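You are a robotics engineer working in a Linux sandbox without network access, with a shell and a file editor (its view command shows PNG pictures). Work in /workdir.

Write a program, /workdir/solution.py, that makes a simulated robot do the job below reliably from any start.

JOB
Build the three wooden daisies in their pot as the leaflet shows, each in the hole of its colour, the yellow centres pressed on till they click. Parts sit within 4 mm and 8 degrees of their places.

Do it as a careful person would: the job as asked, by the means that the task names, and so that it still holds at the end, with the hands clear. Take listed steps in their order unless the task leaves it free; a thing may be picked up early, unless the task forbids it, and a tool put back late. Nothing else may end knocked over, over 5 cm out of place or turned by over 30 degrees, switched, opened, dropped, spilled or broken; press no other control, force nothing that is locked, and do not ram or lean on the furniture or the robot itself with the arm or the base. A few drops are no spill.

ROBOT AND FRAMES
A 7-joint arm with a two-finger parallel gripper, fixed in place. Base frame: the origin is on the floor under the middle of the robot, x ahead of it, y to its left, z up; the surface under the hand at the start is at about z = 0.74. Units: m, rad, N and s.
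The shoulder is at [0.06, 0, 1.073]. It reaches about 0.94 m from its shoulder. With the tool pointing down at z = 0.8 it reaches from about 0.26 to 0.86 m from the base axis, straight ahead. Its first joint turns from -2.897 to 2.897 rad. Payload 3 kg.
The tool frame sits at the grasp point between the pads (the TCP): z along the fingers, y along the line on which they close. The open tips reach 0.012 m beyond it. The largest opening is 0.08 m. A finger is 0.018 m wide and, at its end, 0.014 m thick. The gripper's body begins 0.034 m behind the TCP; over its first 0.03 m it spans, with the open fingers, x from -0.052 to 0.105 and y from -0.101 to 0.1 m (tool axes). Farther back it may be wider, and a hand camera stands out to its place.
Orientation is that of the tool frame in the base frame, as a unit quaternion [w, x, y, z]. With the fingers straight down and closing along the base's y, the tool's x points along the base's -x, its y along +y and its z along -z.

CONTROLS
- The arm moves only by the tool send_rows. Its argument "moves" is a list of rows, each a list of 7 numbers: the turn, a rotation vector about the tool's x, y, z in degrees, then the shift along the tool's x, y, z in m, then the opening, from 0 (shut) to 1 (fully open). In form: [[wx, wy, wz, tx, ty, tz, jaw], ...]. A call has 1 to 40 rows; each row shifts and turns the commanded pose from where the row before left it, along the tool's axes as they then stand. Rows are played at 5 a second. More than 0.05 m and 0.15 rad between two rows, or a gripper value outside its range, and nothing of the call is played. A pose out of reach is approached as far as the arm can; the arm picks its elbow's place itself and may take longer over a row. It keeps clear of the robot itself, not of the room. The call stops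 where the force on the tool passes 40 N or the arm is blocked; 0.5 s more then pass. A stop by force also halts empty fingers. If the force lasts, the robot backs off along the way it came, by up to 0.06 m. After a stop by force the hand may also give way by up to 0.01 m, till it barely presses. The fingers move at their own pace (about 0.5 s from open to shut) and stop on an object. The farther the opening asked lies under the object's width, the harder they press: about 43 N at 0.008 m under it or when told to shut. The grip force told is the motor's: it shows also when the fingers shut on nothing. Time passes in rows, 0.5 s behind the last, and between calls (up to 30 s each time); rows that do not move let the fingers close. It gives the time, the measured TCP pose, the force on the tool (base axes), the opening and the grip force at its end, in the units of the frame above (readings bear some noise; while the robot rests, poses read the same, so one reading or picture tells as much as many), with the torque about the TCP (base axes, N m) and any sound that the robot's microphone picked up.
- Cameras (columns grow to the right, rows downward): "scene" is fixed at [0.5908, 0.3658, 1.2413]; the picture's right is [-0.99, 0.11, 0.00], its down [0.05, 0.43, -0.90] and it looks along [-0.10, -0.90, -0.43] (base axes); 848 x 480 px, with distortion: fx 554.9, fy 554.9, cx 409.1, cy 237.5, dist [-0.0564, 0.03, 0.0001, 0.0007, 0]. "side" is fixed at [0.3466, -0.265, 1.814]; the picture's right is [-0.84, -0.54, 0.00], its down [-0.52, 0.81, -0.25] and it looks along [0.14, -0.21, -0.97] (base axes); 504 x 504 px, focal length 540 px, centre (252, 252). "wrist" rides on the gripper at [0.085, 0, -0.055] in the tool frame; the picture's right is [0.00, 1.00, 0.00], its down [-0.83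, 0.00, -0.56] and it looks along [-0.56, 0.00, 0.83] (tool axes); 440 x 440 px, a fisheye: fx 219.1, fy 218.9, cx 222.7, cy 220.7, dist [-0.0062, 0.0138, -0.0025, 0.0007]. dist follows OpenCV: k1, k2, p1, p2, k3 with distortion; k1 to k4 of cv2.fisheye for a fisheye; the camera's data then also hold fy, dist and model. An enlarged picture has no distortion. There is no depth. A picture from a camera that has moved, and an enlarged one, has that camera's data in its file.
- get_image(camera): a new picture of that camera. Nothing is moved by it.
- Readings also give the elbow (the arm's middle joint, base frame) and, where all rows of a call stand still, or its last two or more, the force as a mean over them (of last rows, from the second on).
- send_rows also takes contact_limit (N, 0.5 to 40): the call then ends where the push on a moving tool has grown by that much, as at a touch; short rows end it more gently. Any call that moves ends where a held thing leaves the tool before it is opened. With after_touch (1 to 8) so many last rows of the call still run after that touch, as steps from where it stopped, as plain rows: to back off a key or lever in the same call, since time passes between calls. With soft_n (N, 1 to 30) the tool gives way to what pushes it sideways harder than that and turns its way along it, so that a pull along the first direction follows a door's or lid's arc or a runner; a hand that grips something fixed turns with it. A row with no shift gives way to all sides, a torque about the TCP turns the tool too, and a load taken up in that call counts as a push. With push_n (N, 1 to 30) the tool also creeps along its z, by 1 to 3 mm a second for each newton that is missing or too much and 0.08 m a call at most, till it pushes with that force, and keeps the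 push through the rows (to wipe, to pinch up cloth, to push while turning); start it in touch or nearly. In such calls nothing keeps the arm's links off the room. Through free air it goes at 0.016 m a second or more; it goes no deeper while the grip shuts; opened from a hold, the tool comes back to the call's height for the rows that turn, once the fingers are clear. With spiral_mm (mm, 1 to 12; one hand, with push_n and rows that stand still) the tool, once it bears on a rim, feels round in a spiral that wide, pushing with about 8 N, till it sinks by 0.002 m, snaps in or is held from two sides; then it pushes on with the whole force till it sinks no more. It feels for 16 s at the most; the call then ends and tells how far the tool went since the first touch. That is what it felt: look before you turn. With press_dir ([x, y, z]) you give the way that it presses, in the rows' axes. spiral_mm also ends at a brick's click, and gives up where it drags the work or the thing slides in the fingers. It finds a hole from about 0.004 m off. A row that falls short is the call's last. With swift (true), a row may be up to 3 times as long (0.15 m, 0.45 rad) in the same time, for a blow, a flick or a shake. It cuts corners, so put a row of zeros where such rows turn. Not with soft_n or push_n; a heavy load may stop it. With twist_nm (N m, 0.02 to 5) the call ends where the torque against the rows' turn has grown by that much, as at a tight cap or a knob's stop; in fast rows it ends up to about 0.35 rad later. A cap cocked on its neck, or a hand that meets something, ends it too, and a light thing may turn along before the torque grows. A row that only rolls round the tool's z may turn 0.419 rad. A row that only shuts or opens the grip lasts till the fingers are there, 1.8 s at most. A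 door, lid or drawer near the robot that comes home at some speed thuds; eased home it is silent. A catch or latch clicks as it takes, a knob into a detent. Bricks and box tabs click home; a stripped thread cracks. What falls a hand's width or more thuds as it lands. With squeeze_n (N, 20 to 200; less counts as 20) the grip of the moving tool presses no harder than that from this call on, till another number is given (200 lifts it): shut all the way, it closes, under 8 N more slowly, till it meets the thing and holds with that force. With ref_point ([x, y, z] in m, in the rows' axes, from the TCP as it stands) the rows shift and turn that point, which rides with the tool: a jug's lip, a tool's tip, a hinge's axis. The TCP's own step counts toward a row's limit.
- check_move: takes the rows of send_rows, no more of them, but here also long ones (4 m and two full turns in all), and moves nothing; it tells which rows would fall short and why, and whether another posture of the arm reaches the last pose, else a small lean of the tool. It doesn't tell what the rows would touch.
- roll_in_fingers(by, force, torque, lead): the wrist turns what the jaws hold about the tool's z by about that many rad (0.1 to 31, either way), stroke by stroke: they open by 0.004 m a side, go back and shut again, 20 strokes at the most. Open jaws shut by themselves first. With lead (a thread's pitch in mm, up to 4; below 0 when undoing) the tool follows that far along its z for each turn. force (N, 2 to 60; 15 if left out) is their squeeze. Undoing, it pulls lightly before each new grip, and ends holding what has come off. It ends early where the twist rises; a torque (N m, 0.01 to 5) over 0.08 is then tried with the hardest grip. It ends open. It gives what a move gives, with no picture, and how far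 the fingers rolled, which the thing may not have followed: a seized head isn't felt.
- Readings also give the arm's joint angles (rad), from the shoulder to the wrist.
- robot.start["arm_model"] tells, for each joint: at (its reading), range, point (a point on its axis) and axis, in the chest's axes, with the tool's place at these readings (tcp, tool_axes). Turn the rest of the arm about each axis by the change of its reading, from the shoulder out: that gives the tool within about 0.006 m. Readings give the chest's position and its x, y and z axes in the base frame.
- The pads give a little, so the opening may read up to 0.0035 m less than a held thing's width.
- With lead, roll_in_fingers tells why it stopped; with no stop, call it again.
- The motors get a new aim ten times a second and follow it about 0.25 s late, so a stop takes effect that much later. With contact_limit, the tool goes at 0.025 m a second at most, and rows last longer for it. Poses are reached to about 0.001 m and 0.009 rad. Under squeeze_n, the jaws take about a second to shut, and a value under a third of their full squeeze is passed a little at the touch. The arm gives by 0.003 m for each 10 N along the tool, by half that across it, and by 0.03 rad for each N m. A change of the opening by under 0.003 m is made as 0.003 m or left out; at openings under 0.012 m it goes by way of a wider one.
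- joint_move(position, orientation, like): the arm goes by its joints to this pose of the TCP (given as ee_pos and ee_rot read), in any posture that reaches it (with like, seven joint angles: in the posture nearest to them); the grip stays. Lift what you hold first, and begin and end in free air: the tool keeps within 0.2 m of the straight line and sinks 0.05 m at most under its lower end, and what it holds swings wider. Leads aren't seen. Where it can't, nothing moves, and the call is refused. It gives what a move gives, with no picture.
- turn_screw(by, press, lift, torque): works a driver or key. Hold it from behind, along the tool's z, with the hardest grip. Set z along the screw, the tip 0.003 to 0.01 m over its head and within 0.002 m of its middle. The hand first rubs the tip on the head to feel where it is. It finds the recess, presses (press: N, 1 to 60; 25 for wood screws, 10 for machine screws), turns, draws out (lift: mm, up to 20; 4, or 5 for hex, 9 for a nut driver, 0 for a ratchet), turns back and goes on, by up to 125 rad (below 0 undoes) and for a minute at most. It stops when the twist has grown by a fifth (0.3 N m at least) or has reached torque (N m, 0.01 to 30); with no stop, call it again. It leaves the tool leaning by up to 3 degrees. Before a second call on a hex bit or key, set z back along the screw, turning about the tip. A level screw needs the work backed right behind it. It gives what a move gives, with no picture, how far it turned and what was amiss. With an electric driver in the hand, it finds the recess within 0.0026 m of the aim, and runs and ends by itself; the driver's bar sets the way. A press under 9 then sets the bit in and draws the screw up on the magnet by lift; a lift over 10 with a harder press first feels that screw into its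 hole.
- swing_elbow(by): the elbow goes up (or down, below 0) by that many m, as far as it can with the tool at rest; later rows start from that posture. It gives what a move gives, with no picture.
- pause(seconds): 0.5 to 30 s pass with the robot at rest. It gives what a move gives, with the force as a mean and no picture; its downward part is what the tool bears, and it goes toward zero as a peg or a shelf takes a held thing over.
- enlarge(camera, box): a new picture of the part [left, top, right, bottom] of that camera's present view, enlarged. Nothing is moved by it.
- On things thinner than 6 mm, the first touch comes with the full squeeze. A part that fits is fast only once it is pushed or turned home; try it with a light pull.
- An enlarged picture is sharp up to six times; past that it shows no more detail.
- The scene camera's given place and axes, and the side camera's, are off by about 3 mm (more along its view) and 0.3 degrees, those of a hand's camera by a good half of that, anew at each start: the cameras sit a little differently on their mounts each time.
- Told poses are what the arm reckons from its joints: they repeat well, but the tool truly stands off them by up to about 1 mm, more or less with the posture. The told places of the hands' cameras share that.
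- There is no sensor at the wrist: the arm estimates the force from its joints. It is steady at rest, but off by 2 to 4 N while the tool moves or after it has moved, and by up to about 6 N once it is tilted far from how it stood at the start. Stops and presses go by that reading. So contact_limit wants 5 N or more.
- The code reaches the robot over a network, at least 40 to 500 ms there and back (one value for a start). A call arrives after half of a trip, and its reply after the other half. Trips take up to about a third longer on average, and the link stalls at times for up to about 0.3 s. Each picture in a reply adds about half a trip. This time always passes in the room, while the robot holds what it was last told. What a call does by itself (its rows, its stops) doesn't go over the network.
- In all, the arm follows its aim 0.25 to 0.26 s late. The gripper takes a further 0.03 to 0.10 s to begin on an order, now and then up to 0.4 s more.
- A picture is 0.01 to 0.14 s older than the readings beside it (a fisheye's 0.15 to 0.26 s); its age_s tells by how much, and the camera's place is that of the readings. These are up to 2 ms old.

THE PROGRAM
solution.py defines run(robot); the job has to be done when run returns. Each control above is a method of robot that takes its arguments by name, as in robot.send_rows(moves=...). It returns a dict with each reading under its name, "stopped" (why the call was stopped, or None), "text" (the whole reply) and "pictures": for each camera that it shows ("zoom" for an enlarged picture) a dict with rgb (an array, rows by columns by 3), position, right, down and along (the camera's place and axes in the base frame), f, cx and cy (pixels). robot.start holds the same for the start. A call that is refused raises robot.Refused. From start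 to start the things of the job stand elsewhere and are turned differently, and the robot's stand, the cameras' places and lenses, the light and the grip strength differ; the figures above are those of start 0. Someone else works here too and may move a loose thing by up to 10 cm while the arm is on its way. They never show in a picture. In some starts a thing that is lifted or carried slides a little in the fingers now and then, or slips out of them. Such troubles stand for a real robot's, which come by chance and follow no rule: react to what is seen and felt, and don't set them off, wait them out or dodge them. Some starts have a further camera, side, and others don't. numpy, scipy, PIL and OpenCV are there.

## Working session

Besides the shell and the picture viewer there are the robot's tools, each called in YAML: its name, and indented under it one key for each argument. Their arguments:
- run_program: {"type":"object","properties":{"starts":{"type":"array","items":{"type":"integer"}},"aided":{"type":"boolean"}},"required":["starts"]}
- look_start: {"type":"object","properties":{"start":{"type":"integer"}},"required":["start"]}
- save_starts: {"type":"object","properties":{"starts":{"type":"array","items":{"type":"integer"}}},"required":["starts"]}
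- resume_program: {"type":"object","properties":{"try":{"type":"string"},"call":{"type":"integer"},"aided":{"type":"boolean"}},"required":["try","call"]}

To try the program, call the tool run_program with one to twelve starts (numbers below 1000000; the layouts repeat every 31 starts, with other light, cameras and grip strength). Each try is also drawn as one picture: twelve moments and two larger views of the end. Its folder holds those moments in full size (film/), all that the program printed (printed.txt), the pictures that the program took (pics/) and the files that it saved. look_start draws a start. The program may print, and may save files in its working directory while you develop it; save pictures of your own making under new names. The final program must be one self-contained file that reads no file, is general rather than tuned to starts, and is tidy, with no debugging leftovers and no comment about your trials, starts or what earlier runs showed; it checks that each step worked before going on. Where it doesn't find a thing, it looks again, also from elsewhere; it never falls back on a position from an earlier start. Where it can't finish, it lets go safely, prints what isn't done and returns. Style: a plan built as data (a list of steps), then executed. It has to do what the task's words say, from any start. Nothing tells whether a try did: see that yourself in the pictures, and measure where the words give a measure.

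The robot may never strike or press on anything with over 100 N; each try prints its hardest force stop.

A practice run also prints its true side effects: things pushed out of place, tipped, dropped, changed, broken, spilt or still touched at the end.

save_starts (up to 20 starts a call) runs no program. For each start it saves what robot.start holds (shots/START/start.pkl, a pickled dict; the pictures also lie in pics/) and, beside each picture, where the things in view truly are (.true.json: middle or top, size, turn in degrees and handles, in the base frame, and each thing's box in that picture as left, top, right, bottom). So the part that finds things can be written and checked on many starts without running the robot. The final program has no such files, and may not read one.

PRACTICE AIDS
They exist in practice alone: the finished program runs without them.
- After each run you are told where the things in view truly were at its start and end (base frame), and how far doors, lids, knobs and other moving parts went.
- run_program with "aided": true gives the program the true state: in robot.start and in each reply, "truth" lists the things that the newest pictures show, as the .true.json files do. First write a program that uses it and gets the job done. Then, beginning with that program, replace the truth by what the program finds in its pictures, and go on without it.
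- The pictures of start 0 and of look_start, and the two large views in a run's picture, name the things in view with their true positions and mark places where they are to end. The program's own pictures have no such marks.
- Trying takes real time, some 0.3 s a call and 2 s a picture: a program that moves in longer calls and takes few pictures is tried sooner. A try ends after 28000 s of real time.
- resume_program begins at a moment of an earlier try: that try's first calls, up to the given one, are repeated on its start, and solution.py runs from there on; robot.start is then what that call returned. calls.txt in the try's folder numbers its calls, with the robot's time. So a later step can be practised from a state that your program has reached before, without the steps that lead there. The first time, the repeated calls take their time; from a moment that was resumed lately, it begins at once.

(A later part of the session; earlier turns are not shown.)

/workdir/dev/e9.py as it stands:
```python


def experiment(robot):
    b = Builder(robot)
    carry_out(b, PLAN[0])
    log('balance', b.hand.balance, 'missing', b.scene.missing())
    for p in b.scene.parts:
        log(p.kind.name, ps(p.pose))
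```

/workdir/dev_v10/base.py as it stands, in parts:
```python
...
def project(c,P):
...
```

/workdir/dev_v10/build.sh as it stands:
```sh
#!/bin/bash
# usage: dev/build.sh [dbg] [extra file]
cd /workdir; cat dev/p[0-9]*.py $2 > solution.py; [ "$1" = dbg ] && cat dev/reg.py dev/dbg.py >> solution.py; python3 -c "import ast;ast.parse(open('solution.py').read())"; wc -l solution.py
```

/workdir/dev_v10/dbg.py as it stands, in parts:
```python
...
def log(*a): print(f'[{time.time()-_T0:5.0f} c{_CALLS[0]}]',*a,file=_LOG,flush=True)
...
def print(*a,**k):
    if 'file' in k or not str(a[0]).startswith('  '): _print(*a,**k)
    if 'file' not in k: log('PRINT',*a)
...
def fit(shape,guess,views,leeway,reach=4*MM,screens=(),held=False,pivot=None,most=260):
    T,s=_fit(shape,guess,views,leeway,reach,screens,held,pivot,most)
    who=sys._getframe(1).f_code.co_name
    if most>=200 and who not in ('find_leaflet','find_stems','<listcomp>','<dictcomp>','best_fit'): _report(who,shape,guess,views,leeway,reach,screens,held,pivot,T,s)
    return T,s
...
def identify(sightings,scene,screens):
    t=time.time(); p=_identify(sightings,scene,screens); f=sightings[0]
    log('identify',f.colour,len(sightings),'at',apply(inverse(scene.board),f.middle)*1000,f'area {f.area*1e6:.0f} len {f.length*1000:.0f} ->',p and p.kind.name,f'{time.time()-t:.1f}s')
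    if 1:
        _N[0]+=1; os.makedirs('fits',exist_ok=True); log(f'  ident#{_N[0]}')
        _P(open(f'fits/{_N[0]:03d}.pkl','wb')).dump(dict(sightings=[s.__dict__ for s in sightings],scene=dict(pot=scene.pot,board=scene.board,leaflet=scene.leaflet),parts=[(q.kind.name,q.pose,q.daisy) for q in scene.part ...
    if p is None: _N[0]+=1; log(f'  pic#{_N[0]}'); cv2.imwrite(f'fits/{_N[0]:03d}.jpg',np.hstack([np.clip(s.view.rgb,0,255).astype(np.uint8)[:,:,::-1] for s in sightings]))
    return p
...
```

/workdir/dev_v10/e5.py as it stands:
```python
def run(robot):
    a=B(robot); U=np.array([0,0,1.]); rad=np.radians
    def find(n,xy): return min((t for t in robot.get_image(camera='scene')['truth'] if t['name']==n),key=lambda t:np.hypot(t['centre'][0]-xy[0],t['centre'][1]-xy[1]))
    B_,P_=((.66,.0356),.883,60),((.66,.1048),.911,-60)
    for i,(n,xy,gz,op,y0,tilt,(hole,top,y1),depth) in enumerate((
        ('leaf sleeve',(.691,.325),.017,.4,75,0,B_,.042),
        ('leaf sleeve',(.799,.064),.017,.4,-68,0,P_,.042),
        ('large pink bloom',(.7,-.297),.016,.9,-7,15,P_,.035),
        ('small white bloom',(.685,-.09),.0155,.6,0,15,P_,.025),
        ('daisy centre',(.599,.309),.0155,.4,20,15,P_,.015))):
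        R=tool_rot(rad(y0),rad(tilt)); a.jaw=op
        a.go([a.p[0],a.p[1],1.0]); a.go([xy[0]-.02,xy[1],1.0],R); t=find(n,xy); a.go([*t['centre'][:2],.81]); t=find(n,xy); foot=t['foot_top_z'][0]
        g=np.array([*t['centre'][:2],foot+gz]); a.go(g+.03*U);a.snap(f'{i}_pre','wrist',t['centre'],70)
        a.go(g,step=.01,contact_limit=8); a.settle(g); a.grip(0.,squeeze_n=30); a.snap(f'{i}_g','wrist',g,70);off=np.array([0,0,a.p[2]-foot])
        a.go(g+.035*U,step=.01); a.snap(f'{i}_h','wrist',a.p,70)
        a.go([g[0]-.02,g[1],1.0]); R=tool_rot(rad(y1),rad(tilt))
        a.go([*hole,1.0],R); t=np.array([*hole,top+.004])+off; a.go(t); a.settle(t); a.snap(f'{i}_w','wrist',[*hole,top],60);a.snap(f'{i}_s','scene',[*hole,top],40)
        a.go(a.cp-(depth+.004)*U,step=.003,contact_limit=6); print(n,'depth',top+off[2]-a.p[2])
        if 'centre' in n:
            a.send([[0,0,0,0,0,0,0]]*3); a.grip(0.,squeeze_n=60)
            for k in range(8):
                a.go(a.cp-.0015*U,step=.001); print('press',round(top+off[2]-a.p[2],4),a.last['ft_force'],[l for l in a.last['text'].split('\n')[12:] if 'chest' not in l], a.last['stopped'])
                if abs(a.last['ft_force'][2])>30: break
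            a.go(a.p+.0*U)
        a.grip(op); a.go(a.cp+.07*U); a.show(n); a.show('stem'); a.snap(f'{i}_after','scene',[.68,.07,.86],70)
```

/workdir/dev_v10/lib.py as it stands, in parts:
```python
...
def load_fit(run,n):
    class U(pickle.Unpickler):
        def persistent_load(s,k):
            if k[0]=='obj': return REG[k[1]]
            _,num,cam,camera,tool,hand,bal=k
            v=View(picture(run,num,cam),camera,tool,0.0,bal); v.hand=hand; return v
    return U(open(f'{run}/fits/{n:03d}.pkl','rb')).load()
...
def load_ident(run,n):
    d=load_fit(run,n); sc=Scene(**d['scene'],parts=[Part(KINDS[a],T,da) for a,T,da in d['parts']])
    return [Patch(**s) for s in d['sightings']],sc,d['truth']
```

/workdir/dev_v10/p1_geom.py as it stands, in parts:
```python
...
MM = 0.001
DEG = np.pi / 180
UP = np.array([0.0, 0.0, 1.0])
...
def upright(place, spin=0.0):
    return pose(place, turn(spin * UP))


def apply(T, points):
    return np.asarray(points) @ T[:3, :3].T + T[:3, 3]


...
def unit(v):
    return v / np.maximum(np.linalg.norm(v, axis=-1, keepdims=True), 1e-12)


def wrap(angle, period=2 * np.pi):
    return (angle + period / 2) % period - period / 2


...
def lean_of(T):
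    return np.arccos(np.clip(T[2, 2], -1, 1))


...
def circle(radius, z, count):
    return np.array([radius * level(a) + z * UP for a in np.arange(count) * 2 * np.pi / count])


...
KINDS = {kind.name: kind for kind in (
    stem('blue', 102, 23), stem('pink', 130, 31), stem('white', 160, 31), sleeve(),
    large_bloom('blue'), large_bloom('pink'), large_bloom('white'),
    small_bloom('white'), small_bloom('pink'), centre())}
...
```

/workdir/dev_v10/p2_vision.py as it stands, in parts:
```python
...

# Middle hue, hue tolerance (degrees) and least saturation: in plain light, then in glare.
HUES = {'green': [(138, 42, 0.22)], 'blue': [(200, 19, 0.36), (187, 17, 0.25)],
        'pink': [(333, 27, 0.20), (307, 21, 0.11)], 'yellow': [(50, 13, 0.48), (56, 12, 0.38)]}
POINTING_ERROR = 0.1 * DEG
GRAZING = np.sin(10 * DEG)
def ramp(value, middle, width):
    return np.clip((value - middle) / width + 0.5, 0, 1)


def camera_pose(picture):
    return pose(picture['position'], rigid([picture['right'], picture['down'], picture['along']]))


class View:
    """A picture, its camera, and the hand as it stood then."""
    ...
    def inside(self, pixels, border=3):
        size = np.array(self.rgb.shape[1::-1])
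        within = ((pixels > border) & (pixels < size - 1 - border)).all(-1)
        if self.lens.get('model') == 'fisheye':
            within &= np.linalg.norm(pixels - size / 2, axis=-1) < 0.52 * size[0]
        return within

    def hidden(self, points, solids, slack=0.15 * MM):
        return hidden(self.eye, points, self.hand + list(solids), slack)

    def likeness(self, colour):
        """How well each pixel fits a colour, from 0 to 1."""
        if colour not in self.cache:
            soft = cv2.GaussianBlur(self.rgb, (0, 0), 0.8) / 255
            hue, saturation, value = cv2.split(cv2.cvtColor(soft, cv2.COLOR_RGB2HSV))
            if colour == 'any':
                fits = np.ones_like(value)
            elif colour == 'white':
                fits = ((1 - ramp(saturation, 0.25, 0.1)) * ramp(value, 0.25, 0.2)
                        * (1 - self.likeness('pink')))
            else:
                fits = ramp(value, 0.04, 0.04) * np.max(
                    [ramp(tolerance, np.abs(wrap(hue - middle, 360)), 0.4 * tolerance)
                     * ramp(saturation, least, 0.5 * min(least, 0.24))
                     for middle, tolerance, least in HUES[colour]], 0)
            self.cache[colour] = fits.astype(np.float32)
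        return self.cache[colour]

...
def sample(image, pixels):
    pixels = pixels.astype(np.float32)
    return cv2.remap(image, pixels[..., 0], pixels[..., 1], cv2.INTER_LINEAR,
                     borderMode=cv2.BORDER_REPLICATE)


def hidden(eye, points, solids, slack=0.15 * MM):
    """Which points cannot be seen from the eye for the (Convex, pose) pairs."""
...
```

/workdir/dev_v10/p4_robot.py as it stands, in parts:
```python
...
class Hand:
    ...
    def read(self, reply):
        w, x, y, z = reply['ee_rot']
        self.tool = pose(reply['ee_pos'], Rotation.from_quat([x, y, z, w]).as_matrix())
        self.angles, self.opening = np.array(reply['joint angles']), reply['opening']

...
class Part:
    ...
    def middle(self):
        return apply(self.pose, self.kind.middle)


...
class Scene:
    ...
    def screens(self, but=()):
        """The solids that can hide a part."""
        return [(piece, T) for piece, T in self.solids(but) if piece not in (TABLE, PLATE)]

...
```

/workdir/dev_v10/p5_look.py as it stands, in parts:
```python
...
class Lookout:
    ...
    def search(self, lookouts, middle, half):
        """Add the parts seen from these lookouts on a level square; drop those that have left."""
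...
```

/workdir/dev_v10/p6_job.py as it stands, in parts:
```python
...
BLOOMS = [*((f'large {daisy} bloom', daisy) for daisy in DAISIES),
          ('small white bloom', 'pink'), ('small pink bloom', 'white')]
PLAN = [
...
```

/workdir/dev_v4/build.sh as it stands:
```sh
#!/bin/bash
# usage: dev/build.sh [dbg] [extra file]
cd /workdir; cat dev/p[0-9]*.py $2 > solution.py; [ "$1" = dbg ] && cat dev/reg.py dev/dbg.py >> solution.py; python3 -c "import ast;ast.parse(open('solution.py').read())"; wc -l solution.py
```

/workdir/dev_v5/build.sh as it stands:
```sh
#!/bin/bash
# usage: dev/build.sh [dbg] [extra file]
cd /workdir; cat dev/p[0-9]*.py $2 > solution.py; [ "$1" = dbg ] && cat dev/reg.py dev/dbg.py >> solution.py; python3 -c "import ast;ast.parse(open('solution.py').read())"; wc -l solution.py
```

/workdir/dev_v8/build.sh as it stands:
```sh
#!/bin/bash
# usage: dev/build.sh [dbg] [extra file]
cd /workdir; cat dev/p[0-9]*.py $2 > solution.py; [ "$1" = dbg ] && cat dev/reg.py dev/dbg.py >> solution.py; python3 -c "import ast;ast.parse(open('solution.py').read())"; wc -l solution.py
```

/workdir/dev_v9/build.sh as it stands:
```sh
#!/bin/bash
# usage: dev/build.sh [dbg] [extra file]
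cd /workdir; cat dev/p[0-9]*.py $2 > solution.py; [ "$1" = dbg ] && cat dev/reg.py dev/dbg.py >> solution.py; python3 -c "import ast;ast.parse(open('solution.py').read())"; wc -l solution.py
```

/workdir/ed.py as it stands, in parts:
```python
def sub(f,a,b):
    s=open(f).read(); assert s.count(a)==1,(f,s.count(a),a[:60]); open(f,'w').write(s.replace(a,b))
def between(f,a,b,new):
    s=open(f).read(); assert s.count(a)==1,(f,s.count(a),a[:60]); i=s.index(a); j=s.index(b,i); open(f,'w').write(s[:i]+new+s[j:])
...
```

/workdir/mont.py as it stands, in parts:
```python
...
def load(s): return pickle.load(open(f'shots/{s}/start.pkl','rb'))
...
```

View /tmp/a2.png

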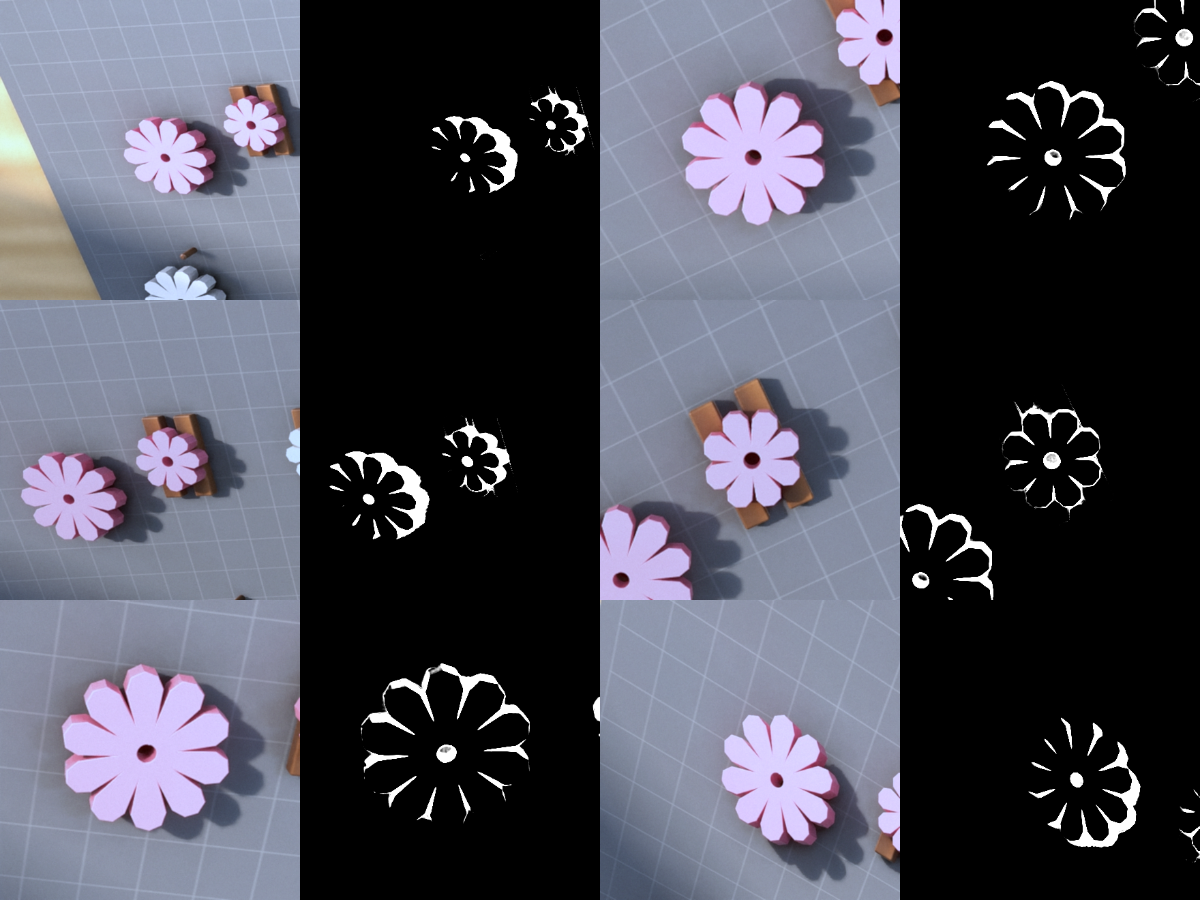

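```bash
cd /workdir && cat > /tmp/a3.py <<'E'
exec(open('dev/lib.py').read())
import functools, multiprocessing as mp
def one(run):
    out=[]
    try: lines=open(run+'/log.txt').read().splitlines()
    except Exception: return out
    import re
    seen={}
    for l in lines:
        m=re.search(r'fit#(\d+) (\S+) (large \w+ bloom|small \w+ bloom|yellow centre|leaf sleeve) (held )?n=(\d) score ([\d.]+)',l)
        if not m or float(m[6])<0.35: continue
        key=(m[3],m[2],m[4])
        seen[key]=seen.get(key,0)+1
        if seen[key]>2: continue
        try: d=load_fit(run,int(m[1]))
        except Exception as e: continue
        kind=d['shape']
        for v in d['views'][:2]:
            T=v.tool@d['result'] if d['held'] else d['result']
            if lean_of(T)>30*DEG: continue
            if 'bloom' in kind.name:
                r=(0.020 if 'large' in kind.name else 0.0135); pts=circle(r,kind.height,kind.order)
            elif 'centre' in kind.name: pts=circle(0.005,0.0138,10)
            else: pts=np.array([[s*(0.007+t*0.0203),y,0.005+t*0.016+0.001] for s in(1,-1) for t in(.4,.55,.7) for y in(-.002,.002)])
            W=apply(T,pts); px=v.project(W); ok=v.inside(px)&~v.hidden(W,d['screens'],-1*MM)
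            if ok.sum()<3: continue
            raw=np.asarray(v.lens['rgb'],np.float32); bal=(v.rgb.reshape(-1,3).sum(0)/raw.reshape(-1,3).sum(0))
            c=np.median(sample(cv2.GaussianBlur(raw,(0,0),0.8),px[ok][None])[0],0)
            out.append((run,kind.name,m[2],int(m[1]),c,bal,float(m[6])))
    return out
if __name__=='__main__':
    runs=sorted(r for r in glob.glob('runs/*') if os.path.isdir(r+'/fits') and int(r[5:8])>=19)
    print(len(runs))
    with mp.Pool(os.cpu_count()) as p: res=sum(p.map(one,runs),[])
    pickle.dump(res,open('/tmp/cols.pkl','wb')); print(len(res))
E
nproc; time python3 /tmp/a3.py
```

```text
2
81
4029
real	0m52.110s
user	1m18.703s
sys	0m4.221s
```

```bash
cd /workdir && cat > /tmp/a4.py <<'E'
exec(open('dev/lib.py').read())
res=pickle.load(open('/tmp/cols.pkl','rb'))
# add the failing views
for n in (5,13,37,39,41,43):
    s,sc,tr=load_ident('runs/050_start244',n)
    for p in s:
        v=p.view; big=n in(5,37,41); T=upright((0.654,-0.338,0.749),83*DEG) if big else upright((0.635,-0.275,0.755),-90*DEG)
        k=KINDS['large pink bloom' if big else 'small pink bloom']
        px=v.project(apply(T,circle(0.02 if big else .0135,k.height,k.order)))
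        raw=np.asarray(v.lens['rgb'],np.float32)
        c=np.median(sample(raw,px[None])[0],0); print(c)
        res.append(('244',k.name,'x',n,c,np.array([.87,.99,1.14]),0))
pickle.dump(res,open('/tmp/cols2.pkl','wb'))
def hsv(c): return cv2.cvtColor(np.float32(c)[None,None]/255,cv2.COLOR_RGB2HSV)[0,0]
im=np.full((1000,1400,3),30,np.uint8)
col={'pink':(200,100,255),'white':(255,255,255),'blue':(255,160,0),'yellow':(0,230,255),'leaf':(0,200,0)}
for j,mode in enumerate(('raw','bal')):
    for h in range(0,361,30): cv2.line(im,(int(h*3.8)+10,j*500),(int(h*3.8)+10,j*500+480),(70,70,70)); cv2.putText(im,str(h),(int(h*3.8),j*500+495),0,.4,(200,200,200))
    for s in np.arange(0,1,.1): cv2.line(im,(0,j*500+480-int(s*480)),(1400,j*500+480-int(s*480)),(70,70,70))
    for run,name,who,n,c,bal,sc in res:
        h,s,v=hsv(c*(bal if j else 1)); k=[x for x in col if x in name][0]
        cv2.circle(im,(int(h*3.8)+10,j*500+480-int(s*480)),4 if run=='244' else 1,(0,0,255) if run=='244' else col[k],-1)
cv2.imwrite('/tmp/a4.png',im)
b=np.unique(np.array([r[5] for r in res]).round(2),axis=0); print(len(b)); print(b[np.argsort(b[:,2]/b[:,0])][[0,1,2,3,4,5,-8,-7,-6,-5,-4,-3,-2,-1]])
E
python3 /tmp/a4.py
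```

```text
[254.9375 219.8809 241.7178]
[252.8735 205.9395 226.6074]
[232.4023 191.9316 210.167 ]
[233.8691 195.1299 213.8613]
[246.9146 202.0273 222.5737]
[252.6348 212.3535 230.6797]
[234.918  196.6768 215.7686]
[248.8574 210.335  229.3428]
[235.936  196.9844 217.4165]
[246.0312 201.6777 221.7402]
[251.6621 214.8677 234.7188]
[230.6782 193.4883 211.5625]
71
[[1.05 1.   0.94]
 [1.05 1.01 0.94]
 [1.05 0.97 0.99]
 [1.03 0.98 0.98]
 [1.04 0.97 0.99]
 [1.04 0.96 0.99]
 [0.91 0.97 1.12]
 [0.91 0.98 1.12]
 [0.9  0.98 1.12]
 [0.9  0.97 1.12]
 [0.88 0.98 1.13]
 [0.87 0.99 1.14]
 [0.85 0.98 1.17]
 [0.83 0.98 1.19]]
```

View /tmp/a4.png

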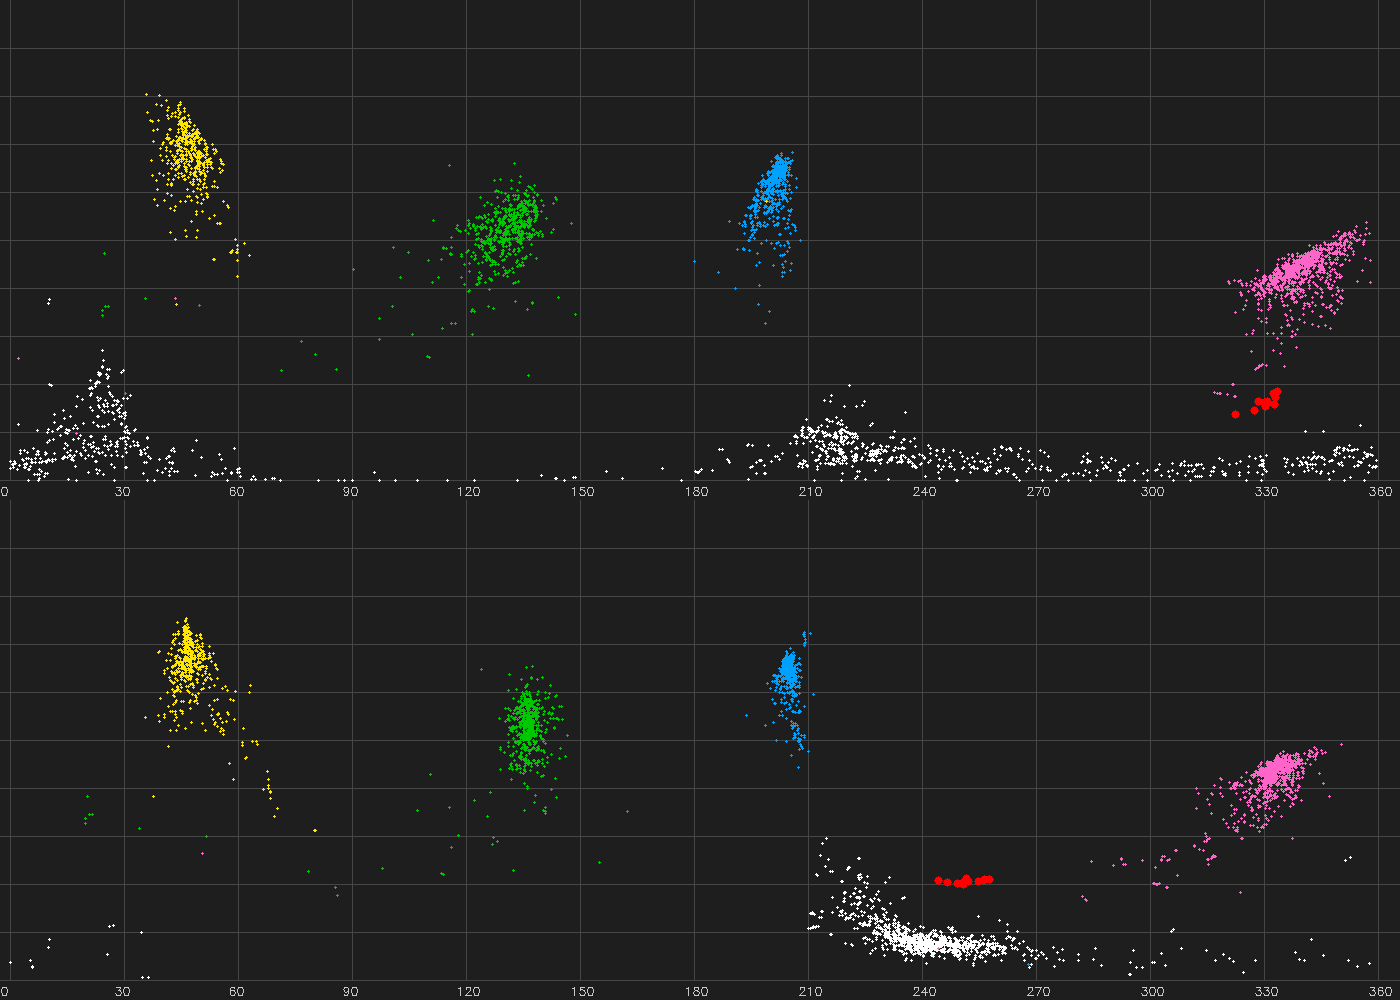

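save_starts:
  starts: [300,301,302,303,304,305,306,307,308,309,310,311,312,313,314,315,316,317,318,319]

```text
shots/300: start.pkl, pics/000_scene.true.json, pics/000_wrist.true.json, pics/000_side.true.json
shots/301: start.pkl, pics/000_scene.true.json, pics/000_wrist.true.json, pics/000_side.true.json
shots/302: start.pkl, pics/000_scene.true.json, pics/000_wrist.true.json, pics/000_side.true.json
shots/303: start.pkl, pics/000_scene.true.json, pics/000_wrist.true.json, pics/000_side.true.json
shots/304: start.pkl, pics/000_scene.true.json, pics/000_wrist.true.json, pics/000_side.true.json
shots/305: start.pkl, pics/000_scene.true.json, pics/000_wrist.true.json, pics/000_side.true.json
shots/306: start.pkl, pics/000_scene.true.json, pics/000_wrist.true.json, pics/000_side.true.json
shots/307: start.pkl, pics/000_scene.true.json, pics/000_wrist.true.json, pics/000_side.true.json
shots/308: start.pkl, pics/000_scene.true.json, pics/000_wrist.true.json, pics/000_side.true.json
shots/309: start.pkl, pics/000_scene.true.json, pics/000_wrist.true.json, pics/000_side.true.json
shots/310: start.pkl, pics/000_scene.true.json, pics/000_wrist.true.json, pics/000_side.true.json
shots/311: start.pkl, pics/000_scene.true.json, pics/000_wrist.true.json, pics/000_side.true.json
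shots/312: start.pkl, pics/000_scene.true.json, pics/000_wrist.true.json, pics/000_side.true.json
shots/313: start.pkl, pics/000_scene.true.json, pics/000_wrist.true.json, pics/000_side.true.json
shots/314: start.pkl, pics/000_scene.true.json, pics/000_wrist.true.json, pics/000_side.true.json
shots/315: start.pkl, pics/000_scene.true.json, pics/000_wrist.true.json, pics/000_side.true.json
shots/316: start.pkl, pics/000_scene.true.json, pics/000_wrist.true.json, pics/000_side.true.json
shots/317: start.pkl, pics/000_scene.true.json, pics/000_wrist.true.json, pics/000_side.true.json
shots/318: start.pkl, pics/000_scene.true.json, pics/000_wrist.true.json, pics/000_side.true.json
shots/319: start.pkl, pics/000_scene.true.json, pics/000_wrist.true.json, pics/000_side.true.json
```

save_starts:
  starts: [320,321,322,323,324,325,326,327,328,329,330,331,332,333,334,335,336,337,338,339]

```text
shots/320: start.pkl, pics/000_scene.true.json, pics/000_wrist.true.json, pics/000_side.true.json
shots/321: start.pkl, pics/000_scene.true.json, pics/000_wrist.true.json, pics/000_side.true.json
shots/322: start.pkl, pics/000_scene.true.json, pics/000_wrist.true.json, pics/000_side.true.json
shots/323: start.pkl, pics/000_scene.true.json, pics/000_wrist.true.json, pics/000_side.true.json
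shots/324: start.pkl, pics/000_scene.true.json, pics/000_wrist.true.json, pics/000_side.true.json
shots/325: start.pkl, pics/000_scene.true.json, pics/000_wrist.true.json, pics/000_side.true.json
shots/326: start.pkl, pics/000_scene.true.json, pics/000_wrist.true.json, pics/000_side.true.json
shots/327: start.pkl, pics/000_scene.true.json, pics/000_wrist.true.json, pics/000_side.true.json
shots/328: start.pkl, pics/000_scene.true.json, pics/000_wrist.true.json, pics/000_side.true.json
shots/329: start.pkl, pics/000_scene.true.json, pics/000_wrist.true.json, pics/000_side.true.json
shots/330: start.pkl, pics/000_scene.true.json, pics/000_wrist.true.json, pics/000_side.true.json
shots/331: start.pkl, pics/000_scene.true.json, pics/000_wrist.true.json, pics/000_side.true.json
shots/332: start.pkl, pics/000_scene.true.json, pics/000_wrist.true.json, pics/000_side.true.json
shots/333: start.pkl, pics/000_scene.true.json, pics/000_wrist.true.json, pics/000_side.true.json
shots/334: start.pkl, pics/000_scene.true.json, pics/000_wrist.true.json, pics/000_side.true.json
shots/335: start.pkl, pics/000_scene.true.json, pics/000_wrist.true.json, pics/000_side.true.json
shots/336: start.pkl, pics/000_scene.true.json, pics/000_wrist.true.json, pics/000_side.true.json
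shots/337: start.pkl, pics/000_scene.true.json, pics/000_wrist.true.json, pics/000_side.true.json
shots/338: start.pkl, pics/000_scene.true.json, pics/000_wrist.true.json, pics/000_side.true.json
shots/339: start.pkl, pics/000_scene.true.json, pics/000_wrist.true.json, pics/000_side.true.json
```

save_starts:
  starts: [340,341,342,343,344,345,346,347,348,349,350,351,352,353,354,355,356,357,358,359]

```text
shots/340: start.pkl, pics/000_scene.true.json, pics/000_wrist.true.json, pics/000_side.true.json
shots/341: start.pkl, pics/000_scene.true.json, pics/000_wrist.true.json, pics/000_side.true.json
shots/342: start.pkl, pics/000_scene.true.json, pics/000_wrist.true.json, pics/000_side.true.json
shots/343: start.pkl, pics/000_scene.true.json, pics/000_wrist.true.json, pics/000_side.true.json
shots/344: start.pkl, pics/000_scene.true.json, pics/000_wrist.true.json, pics/000_side.true.json
shots/345: start.pkl, pics/000_scene.true.json, pics/000_wrist.true.json, pics/000_side.true.json
shots/346: start.pkl, pics/000_scene.true.json, pics/000_wrist.true.json, pics/000_side.true.json
shots/347: start.pkl, pics/000_scene.true.json, pics/000_wrist.true.json, pics/000_side.true.json
shots/348: start.pkl, pics/000_scene.true.json, pics/000_wrist.true.json, pics/000_side.true.json
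shots/349: start.pkl, pics/000_scene.true.json, pics/000_wrist.true.json, pics/000_side.true.json
shots/350: start.pkl, pics/000_scene.true.json, pics/000_wrist.true.json, pics/000_side.true.json
shots/351: start.pkl, pics/000_scene.true.json, pics/000_wrist.true.json, pics/000_side.true.json
shots/352: start.pkl, pics/000_scene.true.json, pics/000_wrist.true.json, pics/000_side.true.json
shots/353: start.pkl, pics/000_scene.true.json, pics/000_wrist.true.json, pics/000_side.true.json
shots/354: start.pkl, pics/000_scene.true.json, pics/000_wrist.true.json, pics/000_side.true.json
shots/355: start.pkl, pics/000_scene.true.json, pics/000_wrist.true.json, pics/000_side.true.json
shots/356: start.pkl, pics/000_scene.true.json, pics/000_wrist.true.json, pics/000_side.true.json
shots/357: start.pkl, pics/000_scene.true.json, pics/000_wrist.true.json, pics/000_side.true.json
shots/358: start.pkl, pics/000_scene.true.json, pics/000_wrist.true.json, pics/000_side.true.json
shots/359: start.pkl, pics/000_scene.true.json, pics/000_wrist.true.json, pics/000_side.true.json
```

save_starts:
  starts: [360,361,362,363,364,365,366,367,368,369,370,371,372,373,374,375,376,377,378,244]

```text
shots/360: start.pkl, pics/000_scene.true.json, pics/000_wrist.true.json, pics/000_side.true.json
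shots/361: start.pkl, pics/000_scene.true.json, pics/000_wrist.true.json, pics/000_side.true.json
shots/362: start.pkl, pics/000_scene.true.json, pics/000_wrist.true.json, pics/000_side.true.json
shots/363: start.pkl, pics/000_scene.true.json, pics/000_wrist.true.json, pics/000_side.true.json
shots/364: start.pkl, pics/000_scene.true.json, pics/000_wrist.true.json, pics/000_side.true.json
shots/365: start.pkl, pics/000_scene.true.json, pics/000_wrist.true.json, pics/000_side.true.json
shots/366: start.pkl, pics/000_scene.true.json, pics/000_wrist.true.json, pics/000_side.true.json
shots/367: start.pkl, pics/000_scene.true.json, pics/000_wrist.true.json, pics/000_side.true.json
shots/368: start.pkl, pics/000_scene.true.json, pics/000_wrist.true.json, pics/000_side.true.json
shots/369: start.pkl, pics/000_scene.true.json, pics/000_wrist.true.json, pics/000_side.true.json
shots/370: start.pkl, pics/000_scene.true.json, pics/000_wrist.true.json, pics/000_side.true.json
shots/371: start.pkl, pics/000_scene.true.json, pics/000_wrist.true.json, pics/000_side.true.json
shots/372: start.pkl, pics/000_scene.true.json, pics/000_wrist.true.json, pics/000_side.true.json
shots/373: start.pkl, pics/000_scene.true.json, pics/000_wrist.true.json, pics/000_side.true.json
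shots/374: start.pkl, pics/000_scene.true.json, pics/000_wrist.true.json, pics/000_side.true.json
shots/375: start.pkl, pics/000_scene.true.json, pics/000_wrist.true.json, pics/000_side.true.json
shots/376: start.pkl, pics/000_scene.true.json, pics/000_wrist.true.json, pics/000_side.true.json
shots/377: start.pkl, pics/000_scene.true.json, pics/000_wrist.true.json, pics/000_side.true.json
shots/378: start.pkl, pics/000_scene.true.json, pics/000_wrist.true.json, pics/000_side.true.json
shots/244: start.pkl, pics/000_scene.true.json, pics/000_wrist.true.json, pics/000_side.true.json
```

```bash
cd /workdir && cat > /tmp/a5.py <<'E'
import cv2,numpy as np,os
ss=[*range(300,379),244]
t=[]
for s in ss:
    im=cv2.imread(f'shots/{s}/pics/000_scene.png'); im=cv2.resize(im,(192,108),interpolation=cv2.INTER_AREA)
    cv2.putText(im,str(s),(2,12),0,.45,(0,0,255),1); t.append(im)
cv2.imwrite('/tmp/a5.png',np.vstack([np.hstack(t[i:i+8]) for i in range(0,80,8)]))
E
python3 /tmp/a5.py
```

```text
(no output)
```

View /tmp/a5.png

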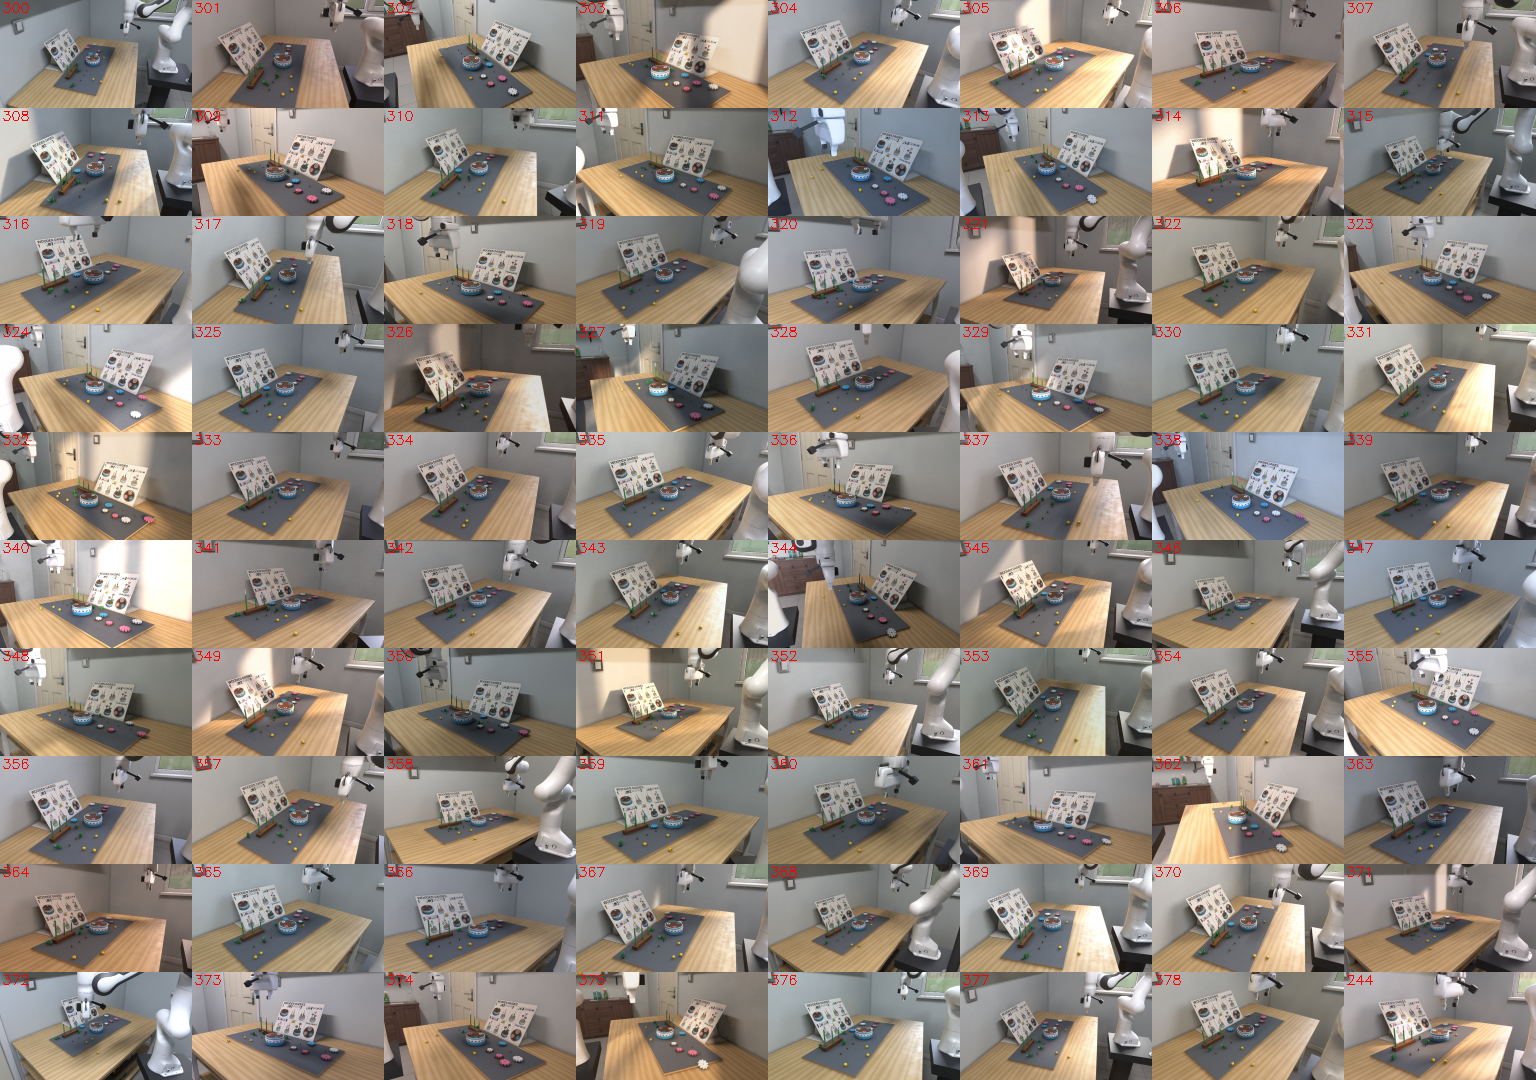

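```bash
cd /workdir && cat > /tmp/e.py <<'E'
from ed import *
between(V,"# Middle hue, hue tolerance","POINTING_ERROR =",'''# Middle hue, hue tolerance (degrees) and least saturation, once the light's cast is taken out.
HUES = {'green': [(138, 42, 0.22)], 'blue': [(200, 19, 0.36), (187, 17, 0.25)],
        'pink': [(333, 27, 0.20), (307, 21, 0.11)], 'yellow': [(50, 13, 0.48), (56, 12, 0.38)]}
# Glare wipes the cast out, so these hold for very bright pixels as they come.
GLARE_HUES = {'green': (130, 30, 0.22), 'blue': (190, 14, 0.22), 'pink': (322, 24, 0.115),
              'yellow': (60, 8, 0.33)}
''')
sub(V,'''def camera_pose(picture):''','''def hsv(rgb):
    soft = cv2.GaussianBlur(np.asarray(rgb, np.float32), (0, 0), 0.8) / 255
    return cv2.split(cv2.cvtColor(soft, cv2.COLOR_RGB2HSV))


def tinted(hue, saturation, middle, tolerance, least):
    return (ramp(tolerance, np.abs(wrap(hue - middle, 360)), 0.4 * tolerance)
            * ramp(saturation, least, 0.5 * min(least, 0.24)))


def camera_pose(picture):''')
between(V,"            soft = cv2.GaussianBlur(self.rgb, (0, 0), 0.8) / 255","            self.cache[colour] = fits",'''            hue, saturation, value = hsv(self.rgb)
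            raw_hue, raw_saturation, raw_value = hsv(self.lens['rgb'])
            glare = ramp(raw_value, 0.8, 0.12)
            if colour == 'any':
                fits = np.ones_like(value)
            elif colour == 'white':
                fits = (1 - ramp(saturation, 0.25, 0.1)) * ramp(value, 0.25, 0.2)
                fits = np.maximum(fits, glare * (1 - ramp(raw_saturation, 0.12, 0.06)))
                fits *= 1 - self.likeness('pink')
            else:
                fits = np.max([tinted(hue, saturation, *tint) for tint in HUES[colour]], 0)
                fits = np.maximum(fits * ramp(value, 0.04, 0.04),
                                  glare * tinted(raw_hue, raw_saturation, *GLARE_HUES[colour]))
''')
E
cat ed.py; python3 /tmp/e.py 2>&1 || PYTHONPATH=. python3 /tmp/e.py; sed -n 1,85p dev/p2_vision.py
```

```text
def sub(f,a,b):
    s=open(f).read(); assert s.count(a)==1,(f,s.count(a),a[:60]); open(f,'w').write(s.replace(a,b))
def between(f,a,b,new):
    s=open(f).read(); assert s.count(a)==1,(f,s.count(a),a[:60]); i=s.index(a); j=s.index(b,i); open(f,'w').write(s[:i]+new+s[j:])
G,V,P,R,L,J,D=('/workdir/dev/'+n+'.py' for n in 'p1_geom p2_vision p3_plan p4_robot p5_look p6_job dbg'.split())


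# ---------------------------------------------------------------- pictures

# Middle hue, hue tolerance (degrees) and least saturation, once the light's cast is taken out.
HUES = {'green': [(138, 42, 0.22)], 'blue': [(200, 19, 0.36), (187, 17, 0.25)],
        'pink': [(333, 27, 0.20), (307, 21, 0.11)], 'yellow': [(50, 13, 0.48), (56, 12, 0.38)]}
# Glare wipes the cast out, so these hold for very bright pixels as they come.
GLARE_HUES = {'green': (130, 30, 0.22), 'blue': (190, 14, 0.22), 'pink': (322, 24, 0.115),
              'yellow': (60, 8, 0.33)}
POINTING_ERROR = 0.1 * DEG
GRAZING = np.sin(10 * DEG)


def ramp(value, middle, width):
    return np.clip((value - middle) / width + 0.5, 0, 1)


def hsv(rgb):
    soft = cv2.GaussianBlur(np.asarray(rgb, np.float32), (0, 0), 0.8) / 255
    return cv2.split(cv2.cvtColor(soft, cv2.COLOR_RGB2HSV))


def tinted(hue, saturation, middle, tolerance, least):
    return (ramp(tolerance, np.abs(wrap(hue - middle, 360)), 0.4 * tolerance)
            * ramp(saturation, least, 0.5 * min(least, 0.24)))


def camera_pose(picture):
    return pose(picture['position'], rigid([picture['right'], picture['down'], picture['along']]))


class View:
    """A picture, its camera, and the hand as it stood then."""

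    def __init__(self, picture, camera=None, tool=None, opening=0.0, balance=(1, 1, 1)):
        self.lens = picture
        self.rgb = np.asarray(picture['rgb'], np.float32) * np.float32(balance)
        self.camera = camera_pose(picture) if camera is None else camera
        self.eye, self.tool = self.camera[:3, 3], tool
        self.hand = [] if tool is None else hand_solids(tool, opening)
        self.enlarged, self.cache = picture.get('model') != 'fisheye', {}

    def project(self, points):
        """Pixels (column, row) of points in the base frame."""
        q = (np.asarray(points) - self.eye) @ self.camera[:3, :3]
        k = self.lens.get('dist', (0, 0, 0, 0))
        if self.lens.get('model') == 'fisheye':
            off = np.hypot(q[..., 0], q[..., 1]) + 1e-12
            a = np.arctan2(off, q[..., 2])
            scale = a * (1 + k[0] * a ** 2 + k[1] * a ** 4 + k[2] * a ** 6 + k[3] * a ** 8) / off
        else:
            depth = np.maximum(q[..., 2], 1e-4)
            r2 = np.minimum((q[..., 0] ** 2 + q[..., 1] ** 2) / depth ** 2, 2.0)
            scale = (1 + k[0] * r2 + k[1] * r2 ** 2) / depth
        focal = [self.lens['f'], self.lens.get('fy', self.lens['f'])]
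        return q[..., :2] * scale[..., None] * focal + [self.lens['cx'], self.lens['cy']]

    def inside(self, pixels, border=3):
        size = np.array(self.rgb.shape[1::-1])
        within = ((pixels > border) & (pixels < size - 1 - border)).all(-1)
        if self.lens.get('model') == 'fisheye':
            within &= np.linalg.norm(pixels - size / 2, axis=-1) < 0.52 * size[0]
        return within

    def hidden(self, points, solids, slack=0.15 * MM):
        return hidden(self.eye, points, self.hand + list(solids), slack)

    def likeness(self, colour):
        """How well each pixel fits a colour, from 0 to 1."""
        if colour not in self.cache:
            hue, saturation, value = hsv(self.rgb)
            raw_hue, raw_saturation, raw_value = hsv(self.lens['rgb'])
            glare = ramp(raw_value, 0.8, 0.12)
            if colour == 'any':
                fits = np.ones_like(value)
            elif colour == 'white':
                fits = (1 - ramp(saturation, 0.25, 0.1)) * ramp(value, 0.25, 0.2)
                fits = np.maximum(fits, glare * (1 - ramp(raw_saturation, 0.12, 0.06)))
                fits *= 1 - self.likeness('pink')
            else:
                fits = np.max([tinted(hue, saturation, *tint) for tint in HUES[colour]], 0)
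                fits = np.maximum(fits * ramp(value, 0.04, 0.04),
                                  glare * tinted(raw_hue, raw_saturation, *GLARE_HUES[colour]))
            self.cache[colour] = fits.astype(np.float32)
```

```bash
cd /workdir && cat > /tmp/a6.py <<'E'
exec(open('dev/lib.py').read())
np.set_printoptions(precision=1,suppress=True,linewidth=180)
for n in (5,13,23,36,37,39,41,43):
    s,sc,tr=load_ident('runs/050_start244',n); t=time.time(); p=identify(s,sc,sc.screens())
    print(n,p and (p.kind.name,p.middle()*1000,round(lean_of(p.pose)/DEG), round(fit(p.kind,p.pose,[q.view for q in s],(1,1,1,0,0,1),2*MM,sc.screens())[1],2)),f'{time.time()-t:.1f}s')
out=[]
for s in [*range(300,379),244]:
    d=pickle.load(open(f'shots/{s}/start.pkl','rb')); p=d['pictures']['scene']; v=View(p)
    tr=json.load(open(f'shots/{s}/pics/000_scene.true.json')); tr=tr if isinstance(tr,list) else tr['things']
    st=[t for t in tr if t['name']=='small pink bloom'] ; sw=[t for t in tr if t['name']=='small white bloom']
    if not st or not sw: continue
    a,b=np.array(st[0].get('centre') or st[0]['middle']),np.array(sw[0].get('centre') or sw[0]['middle']); x=unit(a-b); y=np.cross(UP,x)
    O=b-0.16*x+0.015*y; O[2]=0.749
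    pts=np.array([O+u*x+w*y for u in np.arange(-.39,.4,.01) for w in np.arange(-.15,.16,.01)]); px=v.project(pts); px=px[v.inside(px)]
    c=sample(v.rgb,px[None])[0]; h=cv2.cvtColor(c[None]/255,cv2.COLOR_RGB2HSV)[0]; c=c[(h[:,1]<0.3)&(h[:,2]<0.75)]
    g=c.mean(1); lo,hi=np.percentile(g,[20,80]); m=np.median(c,0)
    out.append((s,hi/lo,m[0]/m[2],np.median(g)))
out=np.array(out); np.set_printoptions(precision=2)
print('contrast',out[np.argsort(-out[:,1])][:12]); print('warm',out[np.argsort(-out[:,2])][:10]); print('cold',out[np.argsort(out[:,2])][:4]); print('bright',out[np.argsort(-out[:,3])][:8]); print(out[-1])
E
python3 /tmp/a6.py
```

```text
5 ('large pink bloom', array([ 653.9, -338.1,  755.5]), 0, 0.66) 0.4s
13 ('small pink bloom', array([ 635. , -274.9,  758.6]), 0, 0.7) 0.6s
23 ('small white bloom', array([ 634.9, -190. ,  758.8]), 0, 0.68) 0.6s
36 ('yellow centre', array([ 557., -153.,  756.]), 0, 0.5) 3.5s
37 ('large pink bloom', array([ 654.1, -337.8,  755.5]), 0, 0.69) 0.6s
39 ('small pink bloom', array([ 635.2, -274.7,  758.5]), 0, 0.71) 0.6s
41 ('large pink bloom', array([ 654.1, -338.4,  755.4]), 0, 0.68) 0.7s
43 ('small pink bloom', array([ 635.1, -275.2,  758.5]), 0, 0.69) 0.6s
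contrast [[327.     2.18   1.03  96.83]
 [362.     1.8    1.11 114.63]
 [350.     1.62   0.85  64.37]
 [339.     1.53   0.91  70.49]
 [373.     1.52   0.87  89.89]
 [377.     1.51   0.9   81.06]
 [303.     1.51   0.96  79.55]
 [347.     1.5    0.78  78.53]
 [336.     1.47   0.92  86.96]
 [353.     1.47   0.9   73.92]
 [244.     1.46   1.12 125.63]
 [341.     1.46   0.95  73.73]]
warm [[351.     1.41   1.15  98.75]
 [375.     1.32   1.13  97.28]
 [244.     1.46   1.12 125.63]
 [362.     1.8    1.11 114.63]
 [332.     1.21   1.1   97.98]
 [364.     1.27   1.07  77.43]
 [345.     1.32   1.05 100.24]
 [327.     2.18   1.03  96.83]
 [326.     1.43   1.01  75.19]
 [321.     1.32   1.    80.25]]
cold [[338.     1.24   0.74  94.3 ]
 [312.     1.15   0.74  79.06]
 [347.     1.5    0.78  78.53]
 [372.     1.18   0.8   87.75]]
bright [[244.     1.46   1.12 125.63]
 [362.     1.8    1.11 114.63]
 [340.     1.18   0.95 113.61]
 [305.     1.35   0.96 111.42]
 [369.     1.34   0.87 110.1 ]
 [329.     1.22   0.95 102.53]
 [370.     1.21   0.96 102.38]
 [324.     1.29   0.89 102.26]]
[244.     1.46   1.12 125.63]
```

```bash
cd /workdir && dev/build.sh dbg dev/e9.py
```

```text
2497 solution.py
```

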